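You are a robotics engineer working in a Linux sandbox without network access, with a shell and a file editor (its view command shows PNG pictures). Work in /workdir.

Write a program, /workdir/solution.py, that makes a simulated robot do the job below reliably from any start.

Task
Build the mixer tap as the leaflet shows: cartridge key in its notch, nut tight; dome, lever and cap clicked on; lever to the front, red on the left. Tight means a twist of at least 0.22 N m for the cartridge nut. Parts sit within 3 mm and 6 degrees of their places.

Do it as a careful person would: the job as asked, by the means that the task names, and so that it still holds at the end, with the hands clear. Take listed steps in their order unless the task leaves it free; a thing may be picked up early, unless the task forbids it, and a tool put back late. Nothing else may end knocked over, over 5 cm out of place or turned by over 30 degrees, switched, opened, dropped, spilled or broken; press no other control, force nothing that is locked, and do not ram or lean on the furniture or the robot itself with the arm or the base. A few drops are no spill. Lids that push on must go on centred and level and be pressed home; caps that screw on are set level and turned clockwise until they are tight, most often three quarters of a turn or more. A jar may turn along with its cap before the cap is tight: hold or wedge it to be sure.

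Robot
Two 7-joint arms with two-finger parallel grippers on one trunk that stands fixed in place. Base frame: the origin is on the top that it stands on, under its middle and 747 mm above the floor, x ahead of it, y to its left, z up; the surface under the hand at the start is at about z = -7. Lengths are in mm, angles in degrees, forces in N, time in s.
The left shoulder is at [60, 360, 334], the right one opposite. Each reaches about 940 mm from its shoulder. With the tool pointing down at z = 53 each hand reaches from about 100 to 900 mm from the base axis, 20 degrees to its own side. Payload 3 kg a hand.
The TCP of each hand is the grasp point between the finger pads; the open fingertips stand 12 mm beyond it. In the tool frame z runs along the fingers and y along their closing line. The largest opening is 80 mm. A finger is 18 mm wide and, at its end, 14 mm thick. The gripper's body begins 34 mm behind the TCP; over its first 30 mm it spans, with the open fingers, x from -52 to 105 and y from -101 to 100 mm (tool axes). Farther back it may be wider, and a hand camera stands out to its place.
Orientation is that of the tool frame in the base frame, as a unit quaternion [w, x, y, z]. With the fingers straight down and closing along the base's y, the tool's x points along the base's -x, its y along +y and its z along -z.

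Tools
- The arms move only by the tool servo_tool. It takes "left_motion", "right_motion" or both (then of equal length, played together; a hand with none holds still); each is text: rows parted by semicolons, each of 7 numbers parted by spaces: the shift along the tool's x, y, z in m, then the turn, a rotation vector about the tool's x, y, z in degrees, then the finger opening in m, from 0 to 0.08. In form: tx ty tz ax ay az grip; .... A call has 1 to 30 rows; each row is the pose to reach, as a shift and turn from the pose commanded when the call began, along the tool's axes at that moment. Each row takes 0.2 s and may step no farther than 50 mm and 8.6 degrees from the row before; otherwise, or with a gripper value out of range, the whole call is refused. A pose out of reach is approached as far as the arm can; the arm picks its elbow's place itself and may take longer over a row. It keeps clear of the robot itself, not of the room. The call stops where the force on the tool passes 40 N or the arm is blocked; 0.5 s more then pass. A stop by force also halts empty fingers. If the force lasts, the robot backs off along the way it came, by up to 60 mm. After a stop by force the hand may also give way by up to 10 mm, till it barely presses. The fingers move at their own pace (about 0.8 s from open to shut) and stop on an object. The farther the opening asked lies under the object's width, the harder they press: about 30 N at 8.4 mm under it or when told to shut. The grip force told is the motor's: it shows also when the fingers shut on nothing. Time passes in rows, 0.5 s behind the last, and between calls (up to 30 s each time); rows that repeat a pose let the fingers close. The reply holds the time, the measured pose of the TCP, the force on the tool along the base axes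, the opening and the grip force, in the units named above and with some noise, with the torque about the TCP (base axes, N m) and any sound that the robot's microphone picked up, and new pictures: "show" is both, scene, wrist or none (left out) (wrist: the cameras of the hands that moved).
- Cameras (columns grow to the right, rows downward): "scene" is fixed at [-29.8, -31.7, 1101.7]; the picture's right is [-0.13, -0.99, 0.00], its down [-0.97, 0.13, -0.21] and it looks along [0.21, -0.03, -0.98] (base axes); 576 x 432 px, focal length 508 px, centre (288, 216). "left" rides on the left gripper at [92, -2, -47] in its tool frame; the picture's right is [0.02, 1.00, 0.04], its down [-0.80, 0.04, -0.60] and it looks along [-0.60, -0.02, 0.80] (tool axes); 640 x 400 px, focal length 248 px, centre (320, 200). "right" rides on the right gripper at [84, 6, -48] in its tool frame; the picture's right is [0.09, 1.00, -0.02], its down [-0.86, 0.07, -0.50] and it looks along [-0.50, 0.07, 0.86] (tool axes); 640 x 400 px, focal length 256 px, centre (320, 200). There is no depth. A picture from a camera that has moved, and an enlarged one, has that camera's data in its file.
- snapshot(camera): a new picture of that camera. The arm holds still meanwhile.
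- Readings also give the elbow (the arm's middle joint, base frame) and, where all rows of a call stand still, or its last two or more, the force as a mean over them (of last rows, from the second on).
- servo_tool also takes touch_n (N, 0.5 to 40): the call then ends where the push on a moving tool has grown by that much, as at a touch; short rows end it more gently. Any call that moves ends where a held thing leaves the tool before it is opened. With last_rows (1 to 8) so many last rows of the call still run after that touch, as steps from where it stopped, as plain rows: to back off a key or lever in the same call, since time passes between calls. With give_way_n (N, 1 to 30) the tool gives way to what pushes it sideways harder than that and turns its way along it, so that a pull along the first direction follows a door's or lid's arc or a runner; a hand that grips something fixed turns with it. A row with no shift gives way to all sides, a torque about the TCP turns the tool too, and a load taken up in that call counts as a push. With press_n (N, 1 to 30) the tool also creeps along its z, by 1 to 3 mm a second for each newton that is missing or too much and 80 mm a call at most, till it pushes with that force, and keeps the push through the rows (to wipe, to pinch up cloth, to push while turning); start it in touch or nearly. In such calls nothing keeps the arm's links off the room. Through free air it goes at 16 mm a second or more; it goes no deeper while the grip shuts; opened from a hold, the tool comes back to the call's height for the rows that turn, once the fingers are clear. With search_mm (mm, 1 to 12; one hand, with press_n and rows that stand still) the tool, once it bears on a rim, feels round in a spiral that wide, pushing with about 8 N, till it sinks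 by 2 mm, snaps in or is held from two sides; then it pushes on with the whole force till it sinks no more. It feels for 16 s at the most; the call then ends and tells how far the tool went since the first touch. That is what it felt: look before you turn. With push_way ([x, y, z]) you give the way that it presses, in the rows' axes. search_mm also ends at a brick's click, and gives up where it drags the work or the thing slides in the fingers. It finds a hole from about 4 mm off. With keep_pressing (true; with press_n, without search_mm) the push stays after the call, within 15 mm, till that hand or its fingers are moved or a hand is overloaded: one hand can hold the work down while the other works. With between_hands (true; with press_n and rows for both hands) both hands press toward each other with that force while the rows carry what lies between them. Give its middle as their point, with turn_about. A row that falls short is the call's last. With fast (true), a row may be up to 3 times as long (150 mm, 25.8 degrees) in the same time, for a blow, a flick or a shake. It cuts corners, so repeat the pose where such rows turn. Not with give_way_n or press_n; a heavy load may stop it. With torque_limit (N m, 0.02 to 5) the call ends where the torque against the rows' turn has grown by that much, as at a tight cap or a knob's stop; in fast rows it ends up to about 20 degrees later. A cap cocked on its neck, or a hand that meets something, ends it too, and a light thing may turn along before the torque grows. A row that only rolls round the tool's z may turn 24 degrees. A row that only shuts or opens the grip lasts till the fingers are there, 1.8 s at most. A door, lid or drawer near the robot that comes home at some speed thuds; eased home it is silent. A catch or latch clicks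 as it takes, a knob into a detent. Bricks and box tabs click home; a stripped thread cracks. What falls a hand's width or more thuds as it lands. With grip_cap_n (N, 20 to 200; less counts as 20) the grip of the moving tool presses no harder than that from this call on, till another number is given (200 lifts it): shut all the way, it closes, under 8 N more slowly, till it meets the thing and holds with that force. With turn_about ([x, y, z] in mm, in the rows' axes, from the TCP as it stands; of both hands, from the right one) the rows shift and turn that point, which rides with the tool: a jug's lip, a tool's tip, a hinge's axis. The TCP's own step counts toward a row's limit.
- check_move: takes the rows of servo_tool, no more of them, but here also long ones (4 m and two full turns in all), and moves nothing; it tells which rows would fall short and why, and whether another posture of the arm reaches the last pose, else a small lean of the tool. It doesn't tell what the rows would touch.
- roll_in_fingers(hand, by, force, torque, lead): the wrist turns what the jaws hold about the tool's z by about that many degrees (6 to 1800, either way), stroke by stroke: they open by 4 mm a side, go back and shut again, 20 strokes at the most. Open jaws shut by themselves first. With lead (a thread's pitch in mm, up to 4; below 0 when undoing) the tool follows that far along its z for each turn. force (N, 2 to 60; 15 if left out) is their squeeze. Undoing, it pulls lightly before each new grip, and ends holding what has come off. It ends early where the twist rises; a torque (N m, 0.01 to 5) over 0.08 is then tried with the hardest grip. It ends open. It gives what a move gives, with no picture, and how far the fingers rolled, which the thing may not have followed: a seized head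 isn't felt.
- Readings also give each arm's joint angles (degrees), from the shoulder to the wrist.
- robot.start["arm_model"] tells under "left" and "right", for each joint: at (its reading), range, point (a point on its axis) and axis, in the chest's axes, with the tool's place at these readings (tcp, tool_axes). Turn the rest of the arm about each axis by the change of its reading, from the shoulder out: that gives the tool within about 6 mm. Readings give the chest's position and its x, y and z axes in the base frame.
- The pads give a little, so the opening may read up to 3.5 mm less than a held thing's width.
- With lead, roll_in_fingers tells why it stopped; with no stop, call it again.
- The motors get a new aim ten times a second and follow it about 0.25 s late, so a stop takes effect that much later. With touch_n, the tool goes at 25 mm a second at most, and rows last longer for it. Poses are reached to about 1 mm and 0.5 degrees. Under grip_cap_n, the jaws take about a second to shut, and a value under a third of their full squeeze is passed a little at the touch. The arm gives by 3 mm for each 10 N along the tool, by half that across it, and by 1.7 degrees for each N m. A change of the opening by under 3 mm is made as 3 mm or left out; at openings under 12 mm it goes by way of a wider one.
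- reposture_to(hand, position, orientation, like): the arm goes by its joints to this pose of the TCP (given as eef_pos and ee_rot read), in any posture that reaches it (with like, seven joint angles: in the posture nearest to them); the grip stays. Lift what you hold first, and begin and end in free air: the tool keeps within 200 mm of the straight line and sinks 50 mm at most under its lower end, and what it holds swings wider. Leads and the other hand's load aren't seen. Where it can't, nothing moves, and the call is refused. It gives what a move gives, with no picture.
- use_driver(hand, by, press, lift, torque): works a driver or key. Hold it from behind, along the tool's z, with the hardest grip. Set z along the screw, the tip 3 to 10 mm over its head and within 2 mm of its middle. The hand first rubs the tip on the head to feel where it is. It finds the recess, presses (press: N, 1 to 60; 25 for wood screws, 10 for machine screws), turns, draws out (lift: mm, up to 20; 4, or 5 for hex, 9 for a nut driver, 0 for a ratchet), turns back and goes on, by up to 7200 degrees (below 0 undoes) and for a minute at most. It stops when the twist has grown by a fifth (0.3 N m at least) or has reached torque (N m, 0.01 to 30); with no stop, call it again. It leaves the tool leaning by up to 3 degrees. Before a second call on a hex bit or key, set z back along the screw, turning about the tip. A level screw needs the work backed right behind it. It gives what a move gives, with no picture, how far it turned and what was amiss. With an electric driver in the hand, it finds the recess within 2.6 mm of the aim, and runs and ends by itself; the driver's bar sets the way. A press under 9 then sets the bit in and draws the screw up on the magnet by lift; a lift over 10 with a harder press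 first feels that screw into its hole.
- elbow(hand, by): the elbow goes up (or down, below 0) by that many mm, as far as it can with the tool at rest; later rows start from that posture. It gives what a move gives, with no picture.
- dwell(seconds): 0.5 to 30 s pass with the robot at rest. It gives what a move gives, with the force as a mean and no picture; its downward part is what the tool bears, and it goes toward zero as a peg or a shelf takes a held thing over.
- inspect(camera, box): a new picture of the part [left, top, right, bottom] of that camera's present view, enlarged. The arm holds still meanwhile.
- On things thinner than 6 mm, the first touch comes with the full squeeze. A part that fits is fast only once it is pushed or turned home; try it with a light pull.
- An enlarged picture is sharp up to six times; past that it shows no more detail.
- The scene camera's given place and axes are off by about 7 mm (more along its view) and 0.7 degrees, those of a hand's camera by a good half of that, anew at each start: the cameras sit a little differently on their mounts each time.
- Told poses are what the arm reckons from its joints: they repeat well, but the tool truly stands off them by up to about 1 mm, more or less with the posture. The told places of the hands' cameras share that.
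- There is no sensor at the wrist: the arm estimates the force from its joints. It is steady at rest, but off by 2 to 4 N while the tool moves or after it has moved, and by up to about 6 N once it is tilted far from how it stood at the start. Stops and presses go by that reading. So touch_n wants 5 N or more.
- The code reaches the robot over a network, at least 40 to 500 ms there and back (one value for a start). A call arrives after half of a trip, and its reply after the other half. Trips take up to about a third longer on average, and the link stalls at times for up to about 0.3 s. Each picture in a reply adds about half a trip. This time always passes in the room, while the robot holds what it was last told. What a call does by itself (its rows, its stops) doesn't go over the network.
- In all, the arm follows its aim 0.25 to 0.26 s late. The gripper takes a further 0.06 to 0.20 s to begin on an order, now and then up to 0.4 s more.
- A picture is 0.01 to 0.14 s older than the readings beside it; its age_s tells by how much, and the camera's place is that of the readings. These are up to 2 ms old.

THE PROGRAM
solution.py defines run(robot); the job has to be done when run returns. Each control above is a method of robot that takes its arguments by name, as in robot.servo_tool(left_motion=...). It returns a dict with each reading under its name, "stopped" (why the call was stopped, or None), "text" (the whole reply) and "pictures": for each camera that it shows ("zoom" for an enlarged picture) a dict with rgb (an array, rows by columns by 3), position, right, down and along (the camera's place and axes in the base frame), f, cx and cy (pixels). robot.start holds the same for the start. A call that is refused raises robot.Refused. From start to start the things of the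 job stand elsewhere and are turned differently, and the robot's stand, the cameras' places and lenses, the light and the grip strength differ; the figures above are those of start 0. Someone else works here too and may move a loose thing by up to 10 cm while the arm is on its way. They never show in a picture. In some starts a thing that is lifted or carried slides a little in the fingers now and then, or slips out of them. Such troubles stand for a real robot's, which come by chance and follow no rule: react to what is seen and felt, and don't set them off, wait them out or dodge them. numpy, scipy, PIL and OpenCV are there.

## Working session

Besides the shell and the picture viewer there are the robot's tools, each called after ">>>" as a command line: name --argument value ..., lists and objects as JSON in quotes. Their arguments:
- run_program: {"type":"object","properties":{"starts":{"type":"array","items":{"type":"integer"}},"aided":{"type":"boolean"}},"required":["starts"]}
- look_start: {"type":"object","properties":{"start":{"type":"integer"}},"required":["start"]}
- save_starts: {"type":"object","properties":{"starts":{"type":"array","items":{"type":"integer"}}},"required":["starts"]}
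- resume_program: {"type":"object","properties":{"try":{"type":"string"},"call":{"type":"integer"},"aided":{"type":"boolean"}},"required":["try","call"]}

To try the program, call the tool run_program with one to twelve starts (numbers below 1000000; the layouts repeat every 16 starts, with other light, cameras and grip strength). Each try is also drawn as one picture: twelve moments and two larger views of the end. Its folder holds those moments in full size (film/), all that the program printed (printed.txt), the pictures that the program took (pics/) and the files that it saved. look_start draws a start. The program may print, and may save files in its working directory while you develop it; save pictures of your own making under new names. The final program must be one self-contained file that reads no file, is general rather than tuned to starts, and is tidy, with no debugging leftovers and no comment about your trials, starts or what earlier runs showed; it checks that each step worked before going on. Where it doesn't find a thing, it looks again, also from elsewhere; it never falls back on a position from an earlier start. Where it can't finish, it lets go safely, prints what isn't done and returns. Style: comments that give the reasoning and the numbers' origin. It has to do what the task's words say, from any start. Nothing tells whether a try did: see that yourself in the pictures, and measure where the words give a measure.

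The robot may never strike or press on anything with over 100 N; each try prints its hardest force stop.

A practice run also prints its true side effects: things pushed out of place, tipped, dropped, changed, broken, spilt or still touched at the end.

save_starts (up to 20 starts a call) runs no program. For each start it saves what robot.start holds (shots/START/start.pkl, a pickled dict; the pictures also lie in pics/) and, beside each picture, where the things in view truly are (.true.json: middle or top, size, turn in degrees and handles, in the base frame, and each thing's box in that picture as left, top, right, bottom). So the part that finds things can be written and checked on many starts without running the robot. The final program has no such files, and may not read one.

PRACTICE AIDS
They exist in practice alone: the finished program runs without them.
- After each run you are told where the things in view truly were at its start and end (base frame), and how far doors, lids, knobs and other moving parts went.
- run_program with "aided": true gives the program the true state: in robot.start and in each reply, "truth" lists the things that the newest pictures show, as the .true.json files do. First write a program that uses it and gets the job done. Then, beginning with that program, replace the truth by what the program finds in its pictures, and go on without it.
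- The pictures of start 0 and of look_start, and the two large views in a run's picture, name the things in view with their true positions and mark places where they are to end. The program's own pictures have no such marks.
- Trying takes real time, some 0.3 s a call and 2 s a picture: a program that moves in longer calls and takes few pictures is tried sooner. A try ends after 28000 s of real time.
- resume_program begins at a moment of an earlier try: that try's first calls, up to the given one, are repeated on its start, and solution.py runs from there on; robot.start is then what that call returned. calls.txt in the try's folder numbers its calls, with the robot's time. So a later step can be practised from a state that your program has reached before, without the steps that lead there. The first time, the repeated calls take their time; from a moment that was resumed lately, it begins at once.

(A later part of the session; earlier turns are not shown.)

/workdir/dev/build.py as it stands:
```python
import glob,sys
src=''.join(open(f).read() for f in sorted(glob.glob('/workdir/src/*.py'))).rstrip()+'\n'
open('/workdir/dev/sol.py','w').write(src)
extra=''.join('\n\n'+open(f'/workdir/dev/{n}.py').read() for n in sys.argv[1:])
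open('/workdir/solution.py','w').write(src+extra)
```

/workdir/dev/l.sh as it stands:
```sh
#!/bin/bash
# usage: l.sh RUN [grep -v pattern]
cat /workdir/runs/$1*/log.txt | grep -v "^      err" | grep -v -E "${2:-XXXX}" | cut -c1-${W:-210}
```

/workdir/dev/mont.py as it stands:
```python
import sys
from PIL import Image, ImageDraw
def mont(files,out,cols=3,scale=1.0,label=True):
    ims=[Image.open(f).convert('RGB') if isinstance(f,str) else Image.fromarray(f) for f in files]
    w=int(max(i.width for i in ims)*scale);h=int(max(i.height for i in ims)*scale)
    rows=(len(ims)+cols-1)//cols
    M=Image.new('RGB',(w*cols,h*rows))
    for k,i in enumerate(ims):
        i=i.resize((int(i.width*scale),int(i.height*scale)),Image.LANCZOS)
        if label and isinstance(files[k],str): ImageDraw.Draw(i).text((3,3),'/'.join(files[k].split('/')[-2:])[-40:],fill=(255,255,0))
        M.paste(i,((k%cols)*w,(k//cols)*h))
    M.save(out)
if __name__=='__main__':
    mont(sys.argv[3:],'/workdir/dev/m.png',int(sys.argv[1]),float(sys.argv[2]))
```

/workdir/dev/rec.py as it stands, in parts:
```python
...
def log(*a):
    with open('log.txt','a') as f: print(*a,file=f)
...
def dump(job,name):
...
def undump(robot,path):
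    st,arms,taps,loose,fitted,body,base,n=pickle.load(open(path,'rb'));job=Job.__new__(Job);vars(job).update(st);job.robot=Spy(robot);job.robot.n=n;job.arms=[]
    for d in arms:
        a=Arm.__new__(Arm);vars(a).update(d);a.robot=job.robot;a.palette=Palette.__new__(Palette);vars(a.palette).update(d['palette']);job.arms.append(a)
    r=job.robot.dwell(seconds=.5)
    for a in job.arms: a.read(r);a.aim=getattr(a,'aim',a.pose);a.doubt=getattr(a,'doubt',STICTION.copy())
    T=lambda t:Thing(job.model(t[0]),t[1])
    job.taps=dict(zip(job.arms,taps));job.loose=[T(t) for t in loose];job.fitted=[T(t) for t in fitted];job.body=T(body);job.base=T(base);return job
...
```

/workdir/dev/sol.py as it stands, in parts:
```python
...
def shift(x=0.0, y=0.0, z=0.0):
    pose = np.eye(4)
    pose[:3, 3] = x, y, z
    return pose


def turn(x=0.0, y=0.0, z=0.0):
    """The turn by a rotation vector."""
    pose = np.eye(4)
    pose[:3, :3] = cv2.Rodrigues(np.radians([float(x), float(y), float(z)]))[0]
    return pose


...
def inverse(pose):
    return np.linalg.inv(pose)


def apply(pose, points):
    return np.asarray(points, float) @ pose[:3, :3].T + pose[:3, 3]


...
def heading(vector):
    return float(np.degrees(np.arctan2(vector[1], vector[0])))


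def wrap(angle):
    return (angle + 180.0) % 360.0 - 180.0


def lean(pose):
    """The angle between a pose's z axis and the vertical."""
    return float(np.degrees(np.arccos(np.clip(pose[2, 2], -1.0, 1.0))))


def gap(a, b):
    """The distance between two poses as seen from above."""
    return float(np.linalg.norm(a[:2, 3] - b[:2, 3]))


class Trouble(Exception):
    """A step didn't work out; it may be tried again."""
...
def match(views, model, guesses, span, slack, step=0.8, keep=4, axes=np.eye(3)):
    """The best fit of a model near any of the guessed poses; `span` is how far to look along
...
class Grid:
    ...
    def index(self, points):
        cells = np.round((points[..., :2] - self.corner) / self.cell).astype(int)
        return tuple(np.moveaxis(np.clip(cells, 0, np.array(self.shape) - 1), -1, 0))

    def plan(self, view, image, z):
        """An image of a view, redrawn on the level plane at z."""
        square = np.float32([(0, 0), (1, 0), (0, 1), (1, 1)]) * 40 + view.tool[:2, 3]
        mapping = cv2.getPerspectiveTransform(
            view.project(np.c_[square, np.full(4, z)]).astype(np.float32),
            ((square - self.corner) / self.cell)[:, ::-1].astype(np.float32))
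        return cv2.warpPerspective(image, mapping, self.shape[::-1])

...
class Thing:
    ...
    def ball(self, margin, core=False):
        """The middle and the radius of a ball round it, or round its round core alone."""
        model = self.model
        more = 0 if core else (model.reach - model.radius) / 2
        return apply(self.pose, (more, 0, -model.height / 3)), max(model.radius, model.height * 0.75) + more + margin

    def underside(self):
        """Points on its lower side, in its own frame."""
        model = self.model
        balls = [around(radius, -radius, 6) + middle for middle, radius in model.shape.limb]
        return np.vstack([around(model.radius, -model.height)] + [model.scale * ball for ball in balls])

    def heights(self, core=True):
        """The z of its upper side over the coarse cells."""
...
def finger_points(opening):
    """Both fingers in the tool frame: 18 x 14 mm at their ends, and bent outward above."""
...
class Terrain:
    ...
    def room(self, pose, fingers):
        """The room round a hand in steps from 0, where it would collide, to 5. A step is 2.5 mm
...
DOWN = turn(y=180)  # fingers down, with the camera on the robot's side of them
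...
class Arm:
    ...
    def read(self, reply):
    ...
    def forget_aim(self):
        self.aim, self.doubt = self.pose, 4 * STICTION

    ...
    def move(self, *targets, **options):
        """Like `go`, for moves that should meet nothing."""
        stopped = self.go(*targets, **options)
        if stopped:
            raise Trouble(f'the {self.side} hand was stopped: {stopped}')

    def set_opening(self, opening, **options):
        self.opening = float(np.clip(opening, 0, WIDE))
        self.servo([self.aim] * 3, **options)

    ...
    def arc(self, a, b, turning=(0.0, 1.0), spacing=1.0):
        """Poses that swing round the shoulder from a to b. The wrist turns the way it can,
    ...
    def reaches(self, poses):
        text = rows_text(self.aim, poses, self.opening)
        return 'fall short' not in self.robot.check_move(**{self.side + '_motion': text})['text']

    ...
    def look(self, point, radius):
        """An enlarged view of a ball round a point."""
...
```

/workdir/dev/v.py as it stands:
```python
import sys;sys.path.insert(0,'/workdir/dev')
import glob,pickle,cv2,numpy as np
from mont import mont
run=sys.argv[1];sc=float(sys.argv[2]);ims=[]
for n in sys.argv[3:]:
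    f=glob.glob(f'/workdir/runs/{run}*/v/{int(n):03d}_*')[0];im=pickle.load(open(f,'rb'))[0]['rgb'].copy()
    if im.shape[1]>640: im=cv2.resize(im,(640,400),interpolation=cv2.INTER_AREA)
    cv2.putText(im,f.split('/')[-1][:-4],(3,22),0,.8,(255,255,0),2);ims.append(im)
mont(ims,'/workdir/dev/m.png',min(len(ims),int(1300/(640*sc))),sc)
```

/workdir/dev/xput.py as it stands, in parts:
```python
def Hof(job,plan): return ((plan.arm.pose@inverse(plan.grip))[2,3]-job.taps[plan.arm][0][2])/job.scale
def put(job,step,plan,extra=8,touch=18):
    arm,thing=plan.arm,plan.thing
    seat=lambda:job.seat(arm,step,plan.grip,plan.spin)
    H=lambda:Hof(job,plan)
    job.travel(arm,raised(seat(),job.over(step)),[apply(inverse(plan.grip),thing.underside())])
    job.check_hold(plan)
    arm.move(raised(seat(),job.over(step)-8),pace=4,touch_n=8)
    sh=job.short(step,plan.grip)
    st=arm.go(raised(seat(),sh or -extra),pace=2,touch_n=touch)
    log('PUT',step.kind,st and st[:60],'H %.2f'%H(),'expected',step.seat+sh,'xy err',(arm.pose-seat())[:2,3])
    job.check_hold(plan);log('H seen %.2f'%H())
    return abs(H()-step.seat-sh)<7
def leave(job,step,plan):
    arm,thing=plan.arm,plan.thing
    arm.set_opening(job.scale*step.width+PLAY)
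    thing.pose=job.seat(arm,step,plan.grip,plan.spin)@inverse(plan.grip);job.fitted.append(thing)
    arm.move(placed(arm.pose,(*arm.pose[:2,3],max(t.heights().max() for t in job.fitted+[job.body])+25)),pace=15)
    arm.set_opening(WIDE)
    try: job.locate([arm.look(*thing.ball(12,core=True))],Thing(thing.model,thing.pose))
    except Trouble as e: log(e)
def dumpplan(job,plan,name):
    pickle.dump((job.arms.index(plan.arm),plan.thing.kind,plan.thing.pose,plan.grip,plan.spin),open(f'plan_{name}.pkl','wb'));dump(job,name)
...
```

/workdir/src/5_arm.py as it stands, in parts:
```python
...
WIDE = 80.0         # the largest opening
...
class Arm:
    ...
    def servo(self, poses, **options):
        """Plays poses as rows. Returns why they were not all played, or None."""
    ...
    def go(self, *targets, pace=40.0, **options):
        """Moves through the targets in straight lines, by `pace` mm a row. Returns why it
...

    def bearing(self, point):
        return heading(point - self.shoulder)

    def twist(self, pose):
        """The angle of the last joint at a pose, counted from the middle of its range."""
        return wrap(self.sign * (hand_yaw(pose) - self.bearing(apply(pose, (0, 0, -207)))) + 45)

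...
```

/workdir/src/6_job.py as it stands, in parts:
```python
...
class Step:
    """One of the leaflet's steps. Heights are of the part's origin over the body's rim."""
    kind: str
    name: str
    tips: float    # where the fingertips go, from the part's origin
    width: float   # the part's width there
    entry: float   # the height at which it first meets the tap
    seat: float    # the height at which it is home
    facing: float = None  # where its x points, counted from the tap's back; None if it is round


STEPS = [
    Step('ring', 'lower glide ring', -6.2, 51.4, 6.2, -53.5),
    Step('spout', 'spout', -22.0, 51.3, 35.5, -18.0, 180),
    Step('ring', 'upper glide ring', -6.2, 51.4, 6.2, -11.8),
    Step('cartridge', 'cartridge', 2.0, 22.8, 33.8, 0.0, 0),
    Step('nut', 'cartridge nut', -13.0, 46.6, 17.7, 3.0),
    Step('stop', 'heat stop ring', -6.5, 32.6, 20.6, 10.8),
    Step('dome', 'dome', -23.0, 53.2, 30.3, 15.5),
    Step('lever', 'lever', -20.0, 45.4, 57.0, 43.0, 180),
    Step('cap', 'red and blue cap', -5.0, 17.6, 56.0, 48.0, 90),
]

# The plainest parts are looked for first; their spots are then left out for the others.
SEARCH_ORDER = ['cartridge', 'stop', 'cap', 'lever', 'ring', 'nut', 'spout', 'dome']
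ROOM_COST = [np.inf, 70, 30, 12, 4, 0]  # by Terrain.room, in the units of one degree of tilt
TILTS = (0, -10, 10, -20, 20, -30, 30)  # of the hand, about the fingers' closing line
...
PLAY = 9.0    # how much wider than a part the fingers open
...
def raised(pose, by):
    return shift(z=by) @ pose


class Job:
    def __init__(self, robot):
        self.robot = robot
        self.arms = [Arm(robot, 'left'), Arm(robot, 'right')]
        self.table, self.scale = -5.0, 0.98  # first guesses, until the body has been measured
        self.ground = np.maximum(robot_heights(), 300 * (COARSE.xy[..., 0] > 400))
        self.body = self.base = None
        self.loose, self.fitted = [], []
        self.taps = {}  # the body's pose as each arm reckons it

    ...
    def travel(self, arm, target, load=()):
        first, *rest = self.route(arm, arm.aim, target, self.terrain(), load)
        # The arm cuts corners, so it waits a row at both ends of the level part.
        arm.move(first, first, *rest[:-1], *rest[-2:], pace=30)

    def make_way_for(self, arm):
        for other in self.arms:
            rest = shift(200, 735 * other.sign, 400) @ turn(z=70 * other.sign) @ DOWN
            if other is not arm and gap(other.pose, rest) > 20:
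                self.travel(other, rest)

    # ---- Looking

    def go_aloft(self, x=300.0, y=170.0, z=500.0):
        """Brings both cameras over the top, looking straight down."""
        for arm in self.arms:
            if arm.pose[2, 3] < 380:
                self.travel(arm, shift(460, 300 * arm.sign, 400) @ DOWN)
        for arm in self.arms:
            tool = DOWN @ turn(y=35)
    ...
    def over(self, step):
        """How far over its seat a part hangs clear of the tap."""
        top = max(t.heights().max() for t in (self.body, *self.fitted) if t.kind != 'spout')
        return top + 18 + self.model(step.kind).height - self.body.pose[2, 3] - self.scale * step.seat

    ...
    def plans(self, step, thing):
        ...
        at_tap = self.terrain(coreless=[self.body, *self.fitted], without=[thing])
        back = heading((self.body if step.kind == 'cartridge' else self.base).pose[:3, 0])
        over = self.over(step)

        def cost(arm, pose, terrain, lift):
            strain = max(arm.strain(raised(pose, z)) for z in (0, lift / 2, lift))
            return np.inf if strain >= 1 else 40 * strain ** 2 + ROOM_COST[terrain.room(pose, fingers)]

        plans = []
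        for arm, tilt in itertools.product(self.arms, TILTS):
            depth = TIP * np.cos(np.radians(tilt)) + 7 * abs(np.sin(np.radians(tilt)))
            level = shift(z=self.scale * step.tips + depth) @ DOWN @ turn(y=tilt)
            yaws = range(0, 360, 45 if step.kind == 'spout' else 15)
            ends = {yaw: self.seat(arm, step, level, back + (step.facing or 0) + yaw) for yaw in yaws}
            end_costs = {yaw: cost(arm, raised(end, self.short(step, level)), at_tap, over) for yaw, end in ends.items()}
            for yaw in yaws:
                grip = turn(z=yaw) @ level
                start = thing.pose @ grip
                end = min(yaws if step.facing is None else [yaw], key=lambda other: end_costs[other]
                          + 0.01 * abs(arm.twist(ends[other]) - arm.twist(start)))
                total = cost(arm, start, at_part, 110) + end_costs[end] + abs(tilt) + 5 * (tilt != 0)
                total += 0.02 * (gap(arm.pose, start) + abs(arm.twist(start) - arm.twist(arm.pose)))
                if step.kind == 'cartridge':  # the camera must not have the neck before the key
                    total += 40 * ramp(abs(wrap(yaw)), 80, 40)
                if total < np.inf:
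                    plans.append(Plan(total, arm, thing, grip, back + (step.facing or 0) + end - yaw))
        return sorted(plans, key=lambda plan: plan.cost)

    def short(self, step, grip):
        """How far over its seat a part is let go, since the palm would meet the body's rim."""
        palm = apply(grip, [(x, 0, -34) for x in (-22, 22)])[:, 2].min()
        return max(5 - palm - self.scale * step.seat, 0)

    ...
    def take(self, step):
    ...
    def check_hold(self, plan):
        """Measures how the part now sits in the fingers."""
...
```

>>> resume_program --try "022_start14" --call 130

```text
start 14: the program ran to its end; ended at 296 s after 27 calls; force stops 0; side effects: none; picture: runs/023_start14/film.png
truly, at the start (base frame, mm): glide ring middle [247.0, 326.0, 18.0], turned 119.0 degrees; swivel spout middle [405.0, 203.0, 22.0], turned 19.0 degrees; glide ring middle [253.0, 259.0, 19.0], turned -88.0 degrees; mixer cartridge middle [157.0, -159.0, 30.0], turned -28.0 degrees; heat stop ring middle [255.0, 196.0, 20.0], turned 0.0 degrees; cartridge nut middle [244.0, 40.0, 7.0], turned 9.0 degrees; dome cover middle [366.0, -323.0, 11.0], turned 79.0 degrees; mixer lever middle [441.0, -130.0, 14.0], turned 152.0 degrees; red and blue index cap middle [281.0, -281.0, 4.0], turned -91.0 degrees; leaflet middle [615.0, 7.0, 130.0], turned -77.0 degrees; tap parts board middle [295.0, 261.0, 14.0], turned -88.0 degrees; pipe clips carton middle [703.0, -409.0, 34.0], turned -21.0 degrees; tap grease carton middle [628.0, 506.0, 17.0], turned -79.0 degrees
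truly, at the end (base frame, mm): glide ring middle [365.0, 7.0, 80.0], turned 110.0 degrees; swivel spout middle [312.0, 2.0, 70.0], turned -85.0 degrees; glide ring middle [365.0, 8.0, 38.0], turned -109.0 degrees; mixer cartridge middle [367.0, 7.0, 95.0], turned -85.0 degrees; heat stop ring middle [256.0, 195.0, 20.0], turned 0.0 degrees; cartridge nut middle [244.0, 40.0, 7.0], turned 9.0 degrees; dome cover middle [366.0, -323.0, 11.0], turned 79.0 degrees; mixer lever middle [441.0, -130.0, 14.0], turned 152.0 degrees; red and blue index cap middle [281.0, -281.0, 4.0], turned -91.0 degrees; leaflet middle [615.0, 7.0, 130.0], turned -77.0 degrees; tap parts board middle [295.0, 260.0, 14.0], turned -88.0 degrees
CRASH Trouble('no hand gets at the cartridge nut') 1235
```

```bash
cd /workdir; W=170 dev/l.sh 023 "s [lr] [0-9][0-9]  |check_move.*every|'touch_n': 8"
```

```text
 #131 dwell r 1 {'seconds': 0.5} [365.3,6.8,119.3] w80.0 F[1,0,0] T[-0.15,-0.1,-0.17] q[-23,30,66,141,-37,30,-53] 
STATE 3 call 131
   view 1 take
LOCATE cartridge [157.3 -160.5 32.0|y62.6 l0.0] -> [156.2 -161.1 32.3|y62.4 l0.1] 0.91 0.9723111987113953
PLAN left 0 [156.2 -161.1 46.3|y-72.6 l0.1] 5
 #142 s l 3  [156.6,-160.8,107.5] w31.3 F[0,1,1] T[-0.28,-0.03,0.14] q[67,19,12,132,-7,30,12] 
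 #145 s l 3  [155.8,-161.4,46.8] w21.8 F[0,0,1] T[-0.01,-0.1,0.15] q[71,28,8,130,-9,23,13] 
   view 2 check_hold
HOLD cartridge [ 0.55 -0.36 -0.18] [ 0.38 -0.16  0.1 ] 0.76
 #147 s l 6  [155.7,-162.0,67.6] w21.8 F[-1,0,-1] T[-0.09,0.01,-0.08] q[70,25,8,131,-8,25,13] 
   view 3 check_hold
HOLD cartridge [ 0.01 -0.04  4.14] [-0.25  0.06 -0.16] 0.79
 #151 s l 13 {'touch_n': 18} [364.0,6.8,134.0] w21.8 F[-3,2,6] T[-0.21,-0.14,0.18] q[39,7,10,144,-3,28,-79] 
 #152 s l 13 {'touch_n': 18} [364.8,6.4,115.5] w21.8 F[2,2,-1] T[-0.21,-0.3,-0.01] q[39,10,10,144,-4,25,-78] stopped in row 13 (left hand): the force on the tool changed 
PUT cartridge stopped in row 13 (left hand): the force on the tool changed H 2.43 expected 0.0 xy err [ 0.65 -0.7 ]
   view 4 check_hold
HOLD cartridge [-2.01 -0.19 -3.23] [  0.75 -21.06   0.81] 0.34
H seen 6.84
STATE p3 call 153
 #154 s l 3  [363.6,6.8,115.5] w31.9 F[0,1,-1] T[-0.17,-0.16,0.13] q[39,10,10,144,-4,26,-78] 
 #155 s l 3  [363.1,6.6,149.8] w31.9 F[0,2,0] T[-0.27,-0.12,-0.01] q[38,5,11,144,-2,31,-80] 
 #156 s l 3  [363.1,6.6,149.6] w80.0 F[0,2,0] T[-0.28,-0.11,0.0] q[38,5,11,144,-2,31,-80] 
   view 5 leave
LOCATE cartridge [364.6 7.5 94.6|y5.3 l0.0] -> [365.2 7.3 98.5|y5.3 l2.5] 0.57 1.0
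STATE 4 call 157
```

```bash
cd /workdir && python3 dev/v.py 023 0.66 3 4 5;  grep -A1 -E "#(149|15[0-9]) s" runs/023*/log.txt | cut -c1-400
```

```text
 #150 s l 1 {'touch_n': 8} [363.2,7.2,156.1] w21.8 F[0,2,0] T[-0.31,-0.08,0.09] q[39,4,10,144,-2,32,-80] 
      err [-0.88  0.1  -0.17] [-0.19 -0.34 -0.23]
 #151 s l 13 {'touch_n': 18} [364.0,6.8,134.0] w21.8 F[-3,2,6] T[-0.21,-0.14,0.18] q[39,7,10,144,-3,28,-79] 
      err [-0.11 -0.3   3.33] [-0.19 -0.34 -0.24]
 #152 s l 13 {'touch_n': 18} [364.8,6.4,115.5] w21.8 F[2,2,-1] T[-0.21,-0.3,-0.01] q[39,10,10,144,-4,25,-78] stopped in row 13 (left hand): the force on the tool changed by as much as was asked; the commanded pose now lies on the row's line, as far along as the tool got
      err [ 0.67 -0.7  -0.01] [-0.3  -0.39 -0.24]
--
 #154 s l 3  [363.6,6.8,115.5] w31.9 F[0,1,-1] T[-0.17,-0.16,0.13] q[39,10,10,144,-4,26,-78] 
      err [-0.53 -0.3  -0.01] [ 0.08  0.16 -0.24]
 #155 s l 3  [363.1,6.6,149.8] w31.9 F[0,2,0] T[-0.27,-0.12,-0.01] q[38,5,11,144,-2,31,-80] 
      err [-0.47 -0.19  0.08] [0. 0. 0.]
 #156 s l 3  [363.1,6.6,149.6] w80.0 F[0,2,0] T[-0.28,-0.11,0.0] q[38,5,11,144,-2,31,-80] 
      err [-0.47 -0.19 -0.12] [0. 0. 0.]
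```

View /workdir/dev/m.png

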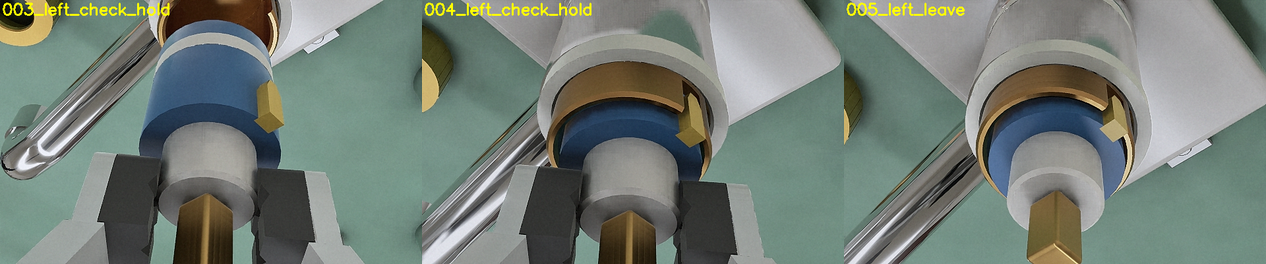

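```bash
cd /workdir
python3 - <<'E'
s=open('src/6_job.py').read()
s=s.replace("Step('cartridge', 'cartridge', 2.0, 22.8, 33.8, 0.0, 0)","Step('cartridge', 'cartridge', 1.5, 22.8, 33.8, 2.5, 0)").replace("46.6, 17.7, 3.0)","46.6, 17.7, 5.5)")
old=s[s.index("        def cost(arm, pose, terrain, lift):"):s.index("        plans = []\n        for arm, tilt")]
s=s.replace(old,"")
s=s.replace("cost(arm, raised(end, self.short(step, level)), at_tap, over)","effort(arm, raised(end, self.short(step, level)), fingers, at_tap, over)").replace("cost(arm, start, at_part, 110)","effort(arm, start, fingers, at_part, 110)")
s=s.replace("class Job:\n",'''def effort(arm, pose, fingers, terrain, lift):
    """How hard it is to get down to a pose from `lift` over it; infinite if it can't be done."""
    strain = max(arm.strain(raised(pose, z)) for z in (0, lift / 2, lift))
    return np.inf if strain >= 1 else 40 * strain ** 2 + ROOM_COST[terrain.room(pose, fingers)]


class Job:
''')
s+='''    def swing_spout(self, yaw):
        """Swivels the fitted spout, with the top of its bend between the fingertips."""
        spout = next(thing for thing in self.fitted if thing.kind == 'spout')
        by = wrap(yaw - heading(spout.pose[:3, 0]))
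        terrain, fingers = self.terrain(without=[spout]), finger_points(40)
        ways = []
        for arm, side, tilt in itertools.product(self.arms, (0, 180), TILTS):
            grip = shift(106 * self.scale, 0, 13) @ turn(z=side) @ DOWN @ turn(y=tilt)
            poses = [spout.pose @ turn(z=part) @ grip for part in np.linspace(0, by, int(abs(by) / 3) + 2)]
            cost = max(effort(arm, pose, fingers, terrain, 40) for pose in poses[::3] + poses[-1:])
            ways.append((cost + abs(tilt) + 0.02 * gap(arm.pose, poses[0]), arm, poses))
        for cost, arm, poses in sorted(ways, key=lambda way: way[0]):
            if cost == np.inf:
                raise Trouble('no hand gets at the spout')
            self.make_way_for(arm)
            if arm.reaches(arm.arc(arm.pose, raised(poses[0], 40), spacing=6)[1:] + poses[::4]):
                break
        arm.opening = 40.0
        self.travel(arm, raised(poses[0], 40))
        arm.move(poses[0], pace=5, touch_n=10)
        arm.set_opening(21 * self.scale + 1.5)
        arm.move(*poses[1:], touch_n=20)
        spout.pose = spout.pose @ turn(z=by)
        arm.set_opening(40)
        arm.move(raised(arm.aim, 40), pace=15)
'''
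open('src/6_job.py','w').write(s)
E
cat > dev/x2.py <<'E'
def run(robot):
    job=undump(robot,'/workdir/runs/023_start14/state_4.pkl');job.fitted[-1].pose=raised(job.fitted[-1].pose,2.5)
    job.swing_spout(185+45)
    step=STEPS[4];plan=job.take(step);put(job,step,plan,touch=12);dumpplan(job,plan,'p4');arm=plan.arm
    for i in range(3):
        arm.read(job.robot.roll_in_fingers(hand=arm.side,by=720,torque=.4,lead=1.5));log('H',Hof(job,plan));arm.look(*plan.thing.ball(15))
        if 'tight' in arm.reply['text'] or 'rose' in arm.reply['text']: break
    arm.forget_aim();leave(job,step,plan);dump(job,5)
E
python3 dev/build.py rec xput x2 guard
```

```text
(no output)
```

>>> resume_program --try "023_start14" --call 157

```text
start 14: the program ran to its end; ended at 537 s after 43 calls; force stops 0; side effects: none; picture: runs/024_start14/film.png
truly, at the start (base frame, mm): glide ring middle [247.0, 326.0, 18.0], turned 119.0 degrees; swivel spout middle [405.0, 203.0, 22.0], turned 19.0 degrees; glide ring middle [253.0, 259.0, 19.0], turned -88.0 degrees; mixer cartridge middle [157.0, -159.0, 30.0], turned -28.0 degrees; heat stop ring middle [255.0, 196.0, 20.0], turned 0.0 degrees; cartridge nut middle [244.0, 40.0, 7.0], turned 9.0 degrees; dome cover middle [366.0, -323.0, 11.0], turned 79.0 degrees; mixer lever middle [441.0, -130.0, 14.0], turned 152.0 degrees; red and blue index cap middle [281.0, -281.0, 4.0], turned -91.0 degrees; leaflet middle [615.0, 7.0, 130.0], turned -77.0 degrees; tap parts board middle [295.0, 261.0, 14.0], turned -88.0 degrees; pipe clips carton middle [703.0, -409.0, 34.0], turned -21.0 degrees; tap grease carton middle [628.0, 506.0, 17.0], turned -79.0 degrees
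truly, at the end (base frame, mm): glide ring middle [365.0, 7.0, 80.0], turned 154.0 degrees; swivel spout middle [330.0, -34.0, 70.0], turned -40.0 degrees; glide ring middle [365.0, 8.0, 38.0], turned -109.0 degrees; mixer cartridge middle [366.0, 8.0, 107.0], turned -84.0 degrees; heat stop ring middle [256.0, 195.0, 20.0], turned 0.0 degrees; cartridge nut middle [364.0, 8.0, 105.0], turned -7.0 degrees; dome cover middle [366.0, -323.0, 11.0], turned 79.0 degrees; mixer lever middle [441.0, -130.0, 14.0], turned 152.0 degrees; red and blue index cap middle [281.0, -281.0, 4.0], turned -91.0 degrees; leaflet middle [615.0, 7.0, 130.0], turned -77.0 degrees; tap parts board middle [295.0, 260.0, 14.0], turned -88.0 degrees
```

```bash
cd /workdir; W=520 dev/l.sh 024 "s [lr] [0-9]+  |check_move.*every|'touch_n': 8" | sed 's/; the commanded pose now.*got//'
```

```text
 #158 dwell r 1 {'seconds': 0.5} [200.4,-734.8,400.0] w80.0 F[1,0,0] T[-0.02,0.08,-0.1] q[-157,80,126,131,-57,109,52] 
 #167 s r 9 {'touch_n': 10} [261.1,-1.1,90.4] w40.0 F[0,0,1] T[-0.02,0.06,-0.05] q[-27,49,77,147,-74,50,105] 
 #169 s r 15 {'touch_n': 20} [297.9,-73.0,90.0] w22.0 F[0,0,0] T[-0.08,-0.15,-0.03] q[-45,52,81,154,-79,52,52] 
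   view 1 take
LOCATE nut [244.4 40.0 16.0|y-0.0 l0.0] -> [243.4 40.5 15.9|y0.0 l0.1] 0.95 1.0
   view 2 take
LOCATE nut [243.4 40.5 15.9|y0.0 l0.1] -> [243.4 40.5 16.0|y-0.0 l0.2] 0.94 1.0
PLAN right 0 [243.4 40.5 15.0|y-0.0 l0.2] 350
   view 3 check_hold
HOLD nut [0.2  0.45 0.14] [-0.2  -0.05  0.01] 0.79
   view 4 check_hold
HOLD nut [-0.15  0.02  0.12] [ 0.01 -0.03 -0.  ] 0.8
 #189 s r 16 {'touch_n': 12} [366.9,7.5,126.4] w45.5 F[0,-1,1] T[-0.14,-0.09,0.01] q[-16,23,63,140,-38,36,87] stopped in row 16 (right hand): the force on the tool changed by as much as was asked
PUT nut stopped in row 16 (right hand): the force on the tool change H 32.92 expected 5.5 xy err [0.45 0.28]
   view 5 check_hold
HOLD nut [-0.    0.01 -0.04] [ 0.24  1.45 -0.02] 0.67
H seen 33.26
STATE p4 call 190
 #191 roll_in_fingers r 1 {'hand': 'right', 'by': 720, 'torque': 0.4, 'lead': 1.5} [365.2,8.2,123.9] w69.3 F[0,0,-1] T[-0.11,-0.07,-0.18] q[20,12,29,141,-12,30,76] fingers rolled: 720.0 | strokes: 6
H 30.49850592267206
   view 6 run
 #193 roll_in_fingers r 1 {'hand': 'right', 'by': 720, 'torque': 0.4, 'lead': 1.5} [363.9,8.0,123.6] w68.1 F[0,0,1] T[-0.08,-0.04,-0.09] q[31,11,19,141,-7,30,74] fingers rolled: 720.0 | strokes: 5
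H 30.214148446795626
   view 7 run
 #195 roll_in_fingers r 1 {'hand': 'right', 'by': 720, 'torque': 0.4, 'lead': 1.5} [364.3,8.3,123.5] w68.1 F[0,-1,1] T[-0.01,-0.1,-0.08] q[34,11,16,141,-5,29,72] fingers rolled: 720.0 | strokes: 5
H 30.123111879935685
   view 8 run
   view 9 leave
LOCATE nut [364.8 7.5 99.6|y-9.9 l0.0] -> [367.3 7.0 108.5|y-9.8 l5.7] 0.32 0.4049002230167389
STATE 5 call 200
```

```bash
cd /workdir && python3 dev/v.py 024 0.66 4 5 6 7 8 9;  grep -A1 -E "#(18[6-9]) s" runs/024*/log.txt | cut -c1-150; tail -12 runs/024*/calls.txt
```

```text
 #186 s r 13  [367.9,7.1,162.1] w45.5 F[1,0,-1] T[-0.08,-0.01,-0.3] q[-26,19,74,140,-31,39,82] 
      err [ 1.25 -0.11  0.09] [-0.18 -0.11 -0.11]
--
 #188 s r 2 {'touch_n': 8} [367.7,7.1,154.9] w45.5 F[0,0,0] T[-0.15,0.02,-0.08] q[-24,20,71,140,-32,38,83] 
      err [ 1.2  -0.12  0.73] [-0.2  -0.14 -0.11]
 #189 s r 16 {'touch_n': 12} [366.9,7.5,126.4] w45.5 F[0,-1,1] T[-0.14,-0.09,0.01] q[-16,23,63,140,-38,36,87] stopped in row 16 (right hand): the forc
      err [0.42 0.28 0.03] [-0.19 -0.02 -0.12]
189 361.4 s servo_tool
190 361.5 s inspect
191 428.0 s roll_in_fingers
192 428.1 s inspect
193 479.8 s roll_in_fingers
194 479.9 s inspect
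195 532.5 s roll_in_fingers
196 532.5 s inspect
197 533.9 s servo_tool
198 534.9 s servo_tool
199 536.5 s servo_tool
200 536.5 s inspect
```

View /workdir/dev/m.png

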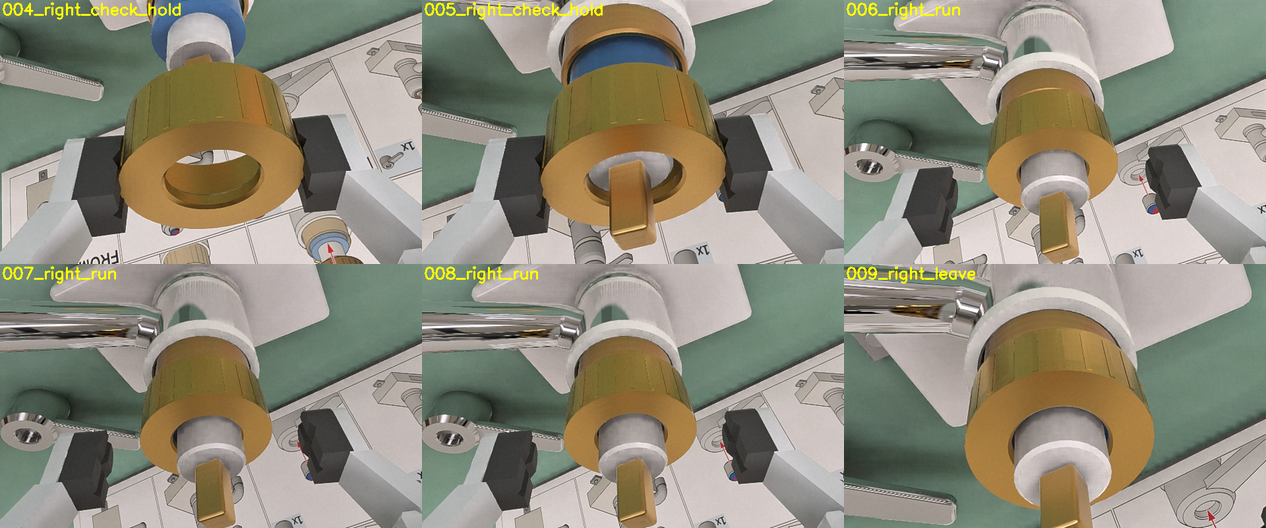

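```bash
cd /workdir && head -12 runs/024*/log.txt | cut -c1-150; sed -n '145,160p' runs/024*/calls.txt; echo; sed -n '145,160p' runs/023*/calls.txt; ls runs/024*/pics | head -30
```

```text
 #158 dwell r 1 {'seconds': 0.5} [200.4,-734.8,400.0] w80.0 F[1,0,0] T[-0.02,0.08,-0.1] q[-157,80,126,131,-57,109,52] 
 #159 s l 16  [474.6,181.9,224.0] w80.0 F[0,0,1] T[-0.12,-0.3,-0.03] q[24,-7,-1,144,0,43,-64] 
      err [0.14 0.63 6.67] [-0.27  0.27 -0.34]
 #160 s l 15  [458.1,515.1,312.1] w80.0 F[0,2,-1] T[-0.21,-0.14,-0.05] q[-4,-20,-17,142,-7,57,-28] 
      err [0.27 0.51 4.01] [-0.06 -0.22 -0.25]
 #161 s l 15  [200.3,735.4,403.8] w80.0 F[1,1,0] T[-0.06,-0.01,0.07] q[-36,-32,-28,136,-15,74,14] 
      err [0.18 0.49 2.68] [-0.28 -0.07 -0.11]
 #162 check_move r 10   every row is in reach
 #163 s r 17  [387.6,-595.2,339.7] w40.0 F[0,0,0] T[-0.12,-0.1,-0.2] q[-133,72,119,138,-56,95,62] 
      err [1.04 0.78 0.65] [ 0.11 -0.05  0.03]
 #164 s r 16  [466.2,-375.2,270.6] w40.0 F[0,0,-1] T[-0.12,-0.24,-0.09] q[-105,63,111,144,-58,80,74] 
      err [1.08 0.44 1.23] [-0.03 -0.1  -0.24]
145 277.4 s servo_tool
146 277.4 s inspect
147 279.4 s servo_tool
148 284.0 s servo_tool
149 284.1 s inspect
150 285.0 s servo_tool
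151 288.2 s servo_tool
152 290.2 s servo_tool
153 290.3 s inspect
154 291.9 s servo_tool
155 293.0 s servo_tool
156 294.6 s servo_tool
157 294.7 s inspect
158 295.8 s dwell
159 299.7 s servo_tool
160 303.4 s servo_tool

145 277.4 s servo_tool
146 277.4 s inspect
147 279.4 s servo_tool
148 284.0 s servo_tool
149 284.1 s inspect
150 285.0 s servo_tool
151 288.2 s servo_tool
152 291.7 s servo_tool
153 291.8 s inspect
154 293.4 s servo_tool
155 294.5 s servo_tool
156 296.1 s servo_tool
157 296.1 s inspect
190_zoom.json
190_zoom.png
211_zoom.json
211_zoom.png
214_zoom.json
214_zoom.png
220_zoom.json
220_zoom.png
224_zoom.json
224_zoom.png
227_zoom.json
227_zoom.png
230_zoom.json
230_zoom.png
233_zoom.json
233_zoom.png
236_zoom.json
236_zoom.png
240_zoom.json
240_zoom.png
```

```bash
cd /workdir
python3 - <<'E'
s=open('src/5_arm.py').read()
s=s.replace('''    def bearing(self, point):''','''    def raise_elbow(self):
        """The elbow creeps round in the course of many moves; this puts it back on top."""
        like = [-self.sign * self.bearing(self.pose[:3, 3]), -30, 0, 135, 0, 70, self.twist(self.pose) - 45]
        self.read(self.robot.reposture_to(
            hand=self.side, position=self.reply[self.side + '_eef_pos'],
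            orientation=self.reply[self.side + '_ee_rot'], like=like))
        self.forget_aim()

    def bearing(self, point):''')
open('src/5_arm.py','w').write(s)
s=open('src/6_job.py').read()
old=s[s.index("    def make_way_for"):s.index("    # ---- Looking")]
s=s.replace(old,'''    def park(self, arm):
        rest = shift(200, 735 * arm.sign, 400) @ turn(z=70 * arm.sign) @ DOWN
        if gap(arm.pose, rest) > 20:
            self.travel(arm, rest)
            if abs(arm.joints[2]) > 15:
                arm.raise_elbow()

    def make_way_for(self, arm):
        for other in self.arms:
            if other is not arm:
                self.park(other)

''')
s=s.replace("    facing: float = None","    push: float    # the force that takes it home; 0 if it is let go just over its seat\n    facing: float = None")
old=s[s.index("STEPS = ["):s.index("# The plainest parts")]
s=s.replace(old,'''STEPS = [
    Step('ring', 'lower glide ring', -6.2, 51.4, 6.2, -53.5, 0),
    Step('spout', 'spout', -22.0, 51.3, 35.5, -17.8, 18, 180),
    Step('ring', 'upper glide ring', -6.2, 51.4, 6.2, -11.4, 0),
    Step('cartridge', 'cartridge', 1.5, 22.8, 33.8, 2.5, 30, 0),
    Step('nut', 'cartridge nut', -14.0, 46.6, 18.3, 5.5, 8),
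    Step('stop', 'heat stop ring', -6.5, 32.6, 23.1, 13.3, 10),
    Step('dome', 'dome', -23.0, 53.2, 32.8, 15.9, 30),
    Step('lever', 'lever', -22.0, 45.4, 59.6, 43.0, 30, 180),
    Step('cap', 'red and blue cap', -5.0, 17.6, 56.0, 48.0, 30, 90),
]

''')
s=s.replace('''    def swing_spout''','''    # ---- Fitting it

    def jiggle(self, arm, axis, size):
        """Circles and turns a part to and fro under a light push, so that it finds its way in."""
        start = arm.aim
        poses = []
        for angle in np.radians(np.linspace(0, 720, 25)):
            radius = size * min(angle, 4 * np.pi - angle, 2) / 2
            # 2.5 mm under the touch, the arm's give makes about 8 N.
            poses.append(shift(*axis + (radius * np.cos(angle), radius * np.sin(angle), -2.5))
                         @ turn(z=4 * size * np.sin(angle / 2)) @ shift(*-axis) @ start)
        arm.servo(poses)

    def lower(self, plan, goal, force, beyond=0.0):
        """Lowers a part till the hand is at the goal, or `beyond` it if nothing stops it. Returns
        how far over the goal the hand is."""
        arm = plan.arm
        for size in (0.8, 1.4, 2.0, None):
            arm.go(raised(goal, -beyond), pace=2, touch_n=force)
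            left = arm.pose[2, 3] - goal[2, 3]
            log('LOWER', plan.thing.kind, 'left %.2f H %.2f' % (left, Hof(self, plan)), (arm.pose - goal)[:2, 3])
            if left < 1.8 or size is None:
                return left
            self.jiggle(arm, (goal @ inverse(plan.grip))[:3, 3], size)

    def put(self, step, plan):
        arm, thing = plan.arm, plan.thing
        over = self.over(step)
        self.travel(arm, raised(self.seat(arm, step, plan.grip, plan.spin), over),
                    [apply(inverse(plan.grip), thing.underside())])
        self.check_hold(plan)
        seat = self.seat(arm, step, plan.grip, plan.spin)
        arm.move(raised(seat, over - 10), pace=4, touch_n=8)
        if self.lower(plan, raised(seat, self.scale * (step.entry - step.seat) - 4), 10) > 1.8:
            raise Trouble(f'the {step.name} does not go on')
        short = self.short(step, plan.grip)
        if short or not step.push:
            return self.lower(plan, raised(seat, max(short, 1.5)), 18)
        return self.lower(plan, seat, step.push, step.push / 3 + 2)

    def let_go(self, step, plan):
        arm, thing = plan.arm, plan.thing
        arm.set_opening(self.scale * step.width + PLAY)
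        thing.pose = self.seat(arm, step, plan.grip, plan.spin) @ inverse(plan.grip)
        self.fitted.append(thing)
        arm.move(raised(arm.aim, self.top() + 25 - arm.aim[2, 3]), pace=15)
        arm.set_opening(WIDE)

    def top(self):
        return max(t.heights().max() for t in (self.body, *self.fitted) if t.kind != 'spout')

    def gauge(self, arm, thing):
        """How far a fitted part stands over its seat, by a picture."""
        view = arm.look(*thing.ball(14, core=True))
        screens = [(other.model, other.pose) for other in (self.body, *self.fitted) if other is not thing]
        model = self.model(thing.kind, screens=screens, round_only=True)
        guesses = [raised(thing.pose, z) for z in range(0, 13, 4)]
        pose, share = match([view], model, guesses, (0.8, 0.8, 2.4), (0.5, 0.5, 3, 1, 1, 0))
        log('GAUGE', thing.kind, (pose - thing.pose)[:3, 3], round(lean(pose), 1), round(share, 2))
        return pose[2, 3] - thing.pose[2, 3], share

    def swing_spout''')
s=s.replace("""        top = max(t.heights().max() for t in (self.body, *self.fitted) if t.kind != 'spout')
        return top + 18""","        return self.top() + 18")
open('src/6_job.py','w').write(s)
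E
python3 - <<'E'
s=open('/workdir/dev/xput.py').read()
s=s[:s.index('def put(')]+s[s.index('def dumpplan'):]
s+='''def take(job,step):
    for t in range(3):
        for a in job.arms:
            if abs(a.joints[2])>45: job.park(a)
        plan=job.take(step);arm=plan.arm
        if abs(arm.width-step.width)<3: return plan
        log('SLIPPED',arm.width);arm.look(*plan.thing.ball(20));arm.set_opening(step.width+12);arm.move(raised(arm.aim,40));job.loose.append(plan.thing)
'''
open('/workdir/dev/xput.py','w').write(s)
E
cat > dev/x2.py <<'E'
def run(robot):
    job=undump(robot,'/workdir/runs/022_start14/state_3.pkl')
    step=STEPS[3];plan=take(job,step);job.put(step,plan);job.let_go(step,plan);job.gauge(plan.arm,plan.thing)
    job.swing_spout(185+45);dump(job,4)
    step=STEPS[4];plan=take(job,step);arm=plan.arm
    try: job.put(step,plan)
    except Trouble as e: log(e)
    arm.look(*plan.thing.ball(15));dumpplan(job,plan,'p4')
    for i in range(4):
        arm.read(job.robot.roll_in_fingers(hand=arm.side,by=360,torque=.4,lead=1.5));log('H',Hof(job,plan));arm.look(*plan.thing.ball(15))
        if 'tight' in arm.reply['text'] or 'twist' in arm.reply['text']: break
    arm.forget_aim();job.let_go(step,plan);job.gauge(plan.arm,plan.thing);dump(job,5)
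E
python3 dev/build.py rec xput x2 guard; sed -i 's/| cut/| sed -E "s\/; the commanded pose now.*got\/\/; s\/ .(left|right) hand.: the force on the tool changed by as much as was asked\/ TOUCH\/" | cut/' dev/l.sh
```

```text
(no output)
```

>>> resume_program --try "022_start14" --call 130

```text
start 14: the program ran to its end; ended at 528 s after 83 calls; force stops 0; side effects: none; picture: runs/025_start14/film.png
truly, at the start (base frame, mm): glide ring middle [247.0, 326.0, 18.0], turned 119.0 degrees; swivel spout middle [405.0, 203.0, 22.0], turned 19.0 degrees; glide ring middle [253.0, 259.0, 19.0], turned -88.0 degrees; mixer cartridge middle [157.0, -159.0, 30.0], turned -28.0 degrees; heat stop ring middle [255.0, 196.0, 20.0], turned 0.0 degrees; cartridge nut middle [244.0, 40.0, 7.0], turned 9.0 degrees; dome cover middle [366.0, -323.0, 11.0], turned 79.0 degrees; mixer lever middle [441.0, -130.0, 14.0], turned 152.0 degrees; red and blue index cap middle [281.0, -281.0, 4.0], turned -91.0 degrees; leaflet middle [615.0, 7.0, 130.0], turned -77.0 degrees; tap parts board middle [295.0, 261.0, 14.0], turned -88.0 degrees; pipe clips carton middle [703.0, -409.0, 34.0], turned -21.0 degrees; tap grease carton middle [628.0, 506.0, 17.0], turned -79.0 degrees
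truly, at the end (base frame, mm): glide ring middle [365.0, 7.0, 80.0], turned 152.0 degrees; swivel spout middle [330.0, -33.0, 70.0], turned -42.0 degrees; glide ring middle [365.0, 8.0, 38.0], turned -109.0 degrees; mixer cartridge middle [367.0, 8.0, 95.0], turned -85.0 degrees; heat stop ring middle [256.0, 195.0, 20.0], turned 0.0 degrees; cartridge nut middle [365.0, 8.0, 92.0], turned 164.0 degrees; dome cover middle [366.0, -323.0, 11.0], turned 79.0 degrees; mixer lever middle [441.0, -130.0, 14.0], turned 152.0 degrees; red and blue index cap middle [281.0, -281.0, 4.0], turned -91.0 degrees; leaflet middle [615.0, 7.0, 130.0], turned -77.0 degrees; tap parts board middle [295.0, 260.0, 14.0], turned -88.0 degrees
```

```bash
cd /workdir; W=520 dev/l.sh 025 "s [lr] [0-9]+  |check_move.*every|'touch_n': 8"
```

```text
 #131 dwell r 1 {'seconds': 0.5} [365.4,6.7,118.9] w80.0 F[1,0,0] T[-0.15,-0.11,-0.17] q[-23,30,66,141,-37,30,-53] 
 #135 reposture_to r 1 {'hand': 'right', 'position': [200.4, -735.1, 399.8], 'orientation': [0.0, 0.574, 0.819, 0.001], 'like': [-69.46571923992752, -30, 0, 135, 0, 70, 0.5352764158087666]} [200.4,-735.6,399.8] w80.0 F[0,0,0] T[-0.1,-0.18,-0.11] q[-69,-28,0,137,0,71,0] 
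   view 1 take
LOCATE cartridge [157.3 -160.5 32.0|y62.6 l0.0] -> [156.3 -161.1 32.4|y62.4 l0.1] 0.9 0.9781656265258789
PLAN left 0 [156.3 -161.1 45.9|y-72.6 l0.1] 5
   view 2 check_hold
HOLD cartridge [ 0.66 -0.51  0.03] [ 0.04 -0.24  0.16] 0.74
   view 3 check_hold
HOLD cartridge [-0.05 -0.05  0.03] [-0.11  0.09 -0.15] 0.82
 #152 s l 6 {'touch_n': 10} [364.2,6.9,139.2] w21.8 F[1,2,0] T[-0.1,-0.27,0.2] q[38,6,11,144,-3,30,-79] 
LOWER cartridge left 0.18 H 29.97 [ 0.03 -0.14]
 #153 s l 20 {'touch_n': 30} [365.0,6.4,111.2] w21.8 F[-1,2,2] T[-0.13,-0.19,0.09] q[38,11,10,144,-5,25,-77] stopped in row 20 TOUCH
LOWER cartridge left -0.62 H 1.88 [ 0.83 -0.64]
   view 4 gauge
GAUGE cartridge [ 0.22 -0.51  0.88] 1.2 0.9
 #161 reposture_to l 1 {'hand': 'left', 'position': [200.3, 734.8, 398.9], 'orientation': [-0.001, -0.574, 0.819, 0.001], 'like': [-69.46406091347112, -30, 0, 135, 0, 70, 0.6680101838427959]} [200.4,734.8,398.9] w80.0 F[-1,1,0] T[-0.29,-0.25,0.12] q[-69,-28,0,137,0,71,1] 
 #167 s r 8 {'touch_n': 10} [259.9,-1.7,89.9] w40.0 F[0,-1,1] T[-0.1,0.0,-0.13] q[-57,-16,124,152,35,22,31] 
 #169 s r 15 {'touch_n': 20} [297.1,-73.1,89.8] w22.0 F[0,0,0] T[-0.09,0.05,-0.19] q[-67,-7,123,160,22,17,-16] 
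STATE 4 call 171
 #175 reposture_to r 1 {'hand': 'right', 'position': [200.0, -735.3, 399.5], 'orientation': [0.001, 0.572, 0.82, -0.001], 'like': [-69.52932839167606, -30, 0, 135, 0, 70, 0.28205484913638657]} [200.5,-735.5,399.4] w40.0 F[0,-1,-1] T[-0.1,-0.15,-0.14] q[-70,-28,1,137,0,71,0] 
   view 5 take
LOCATE nut [244.4 40.0 16.0|y-0.0 l0.0] -> [243.5 40.2 15.9|y-0.1 l0.1] 0.9 0.6113688349723816
PLAN left 0 [243.5 40.2 14.0|y-60.1 l0.1] 5
   view 6 check_hold
HOLD nut [ 0.33 -0.14  0.17] [-0.01 -0.   -0.  ] 0.77
   view 7 check_hold
HOLD nut [-0.04 -0.01  0.05] [-0.03 -0.03  0.  ] 0.77
 #192 s l 12 {'touch_n': 10} [365.3,7.0,128.4] w46.1 F[0,0,0] T[-0.02,-0.09,0.03] q[-9,15,55,143,-24,31,11] 
 #193 s l 11 {'touch_n': 10} [364.9,7.0,107.0] w46.1 F[0,1,0] T[-0.29,-0.2,0.11] q[-5,18,50,142,-30,29,16] 
LOWER nut left -0.21 H 14.08 [-0.11  0.02]
LOWER nut left 6.45 H 11.97 [-0.11  0.32]
LOWER nut left 6.35 H 11.87 [-0.01  0.22]
LOWER nut left 6.05 H 11.57 [-0.01  0.22]
LOWER nut left 5.65 H 11.17 [-0.11  0.12]
   view 8 run
STATE p4 call 201
 #202 roll_in_fingers l 1 {'hand': 'left', 'by': 360, 'torque': 0.4, 'lead': 1.5} [364.8,7.7,102.7] w70.2 F[0,1,0] T[-0.07,0.06,0.06] q[-24,35,68,140,-56,40,-147] fingers rolled: 360.0 | strokes: 3
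H 9.764460124621438
   view 9 run
 #204 roll_in_fingers l 1 {'hand': 'left', 'by': 360, 'torque': 0.4, 'lead': 1.5} [365.1,7.3,101.6] w69.9 F[0,0,0] T[-0.1,-0.24,0.11] q[-21,31,64,140,-52,36,-150] fingers rolled: 360.0 | strokes: 3
H 8.661810163499236
   view 10 run
 #206 roll_in_fingers l 1 {'hand': 'left', 'by': 360, 'torque': 0.4, 'lead': 1.5} [364.9,7.5,101.2] w69.6 F[0,1,0] T[-0.17,-0.06,0.2] q[-19,30,63,141,-50,35,-152] fingers rolled: 360.0 | strokes: 3
H 8.259065933484246
   view 11 run
 #208 roll_in_fingers l 1 {'hand': 'left', 'by': 360, 'torque': 0.4, 'lead': 1.5} [364.9,6.4,101.2] w69.0 F[0,2,0] T[-0.26,-0.12,0.05] q[-17,28,61,140,-47,34,-154] fingers rolled: 360.0 | strokes: 3
H 8.256445407557571
   view 12 run
   view 13 gauge
GAUGE nut [0.37 0.23 1.95] 0.3 0.88
STATE 5 call 213
```

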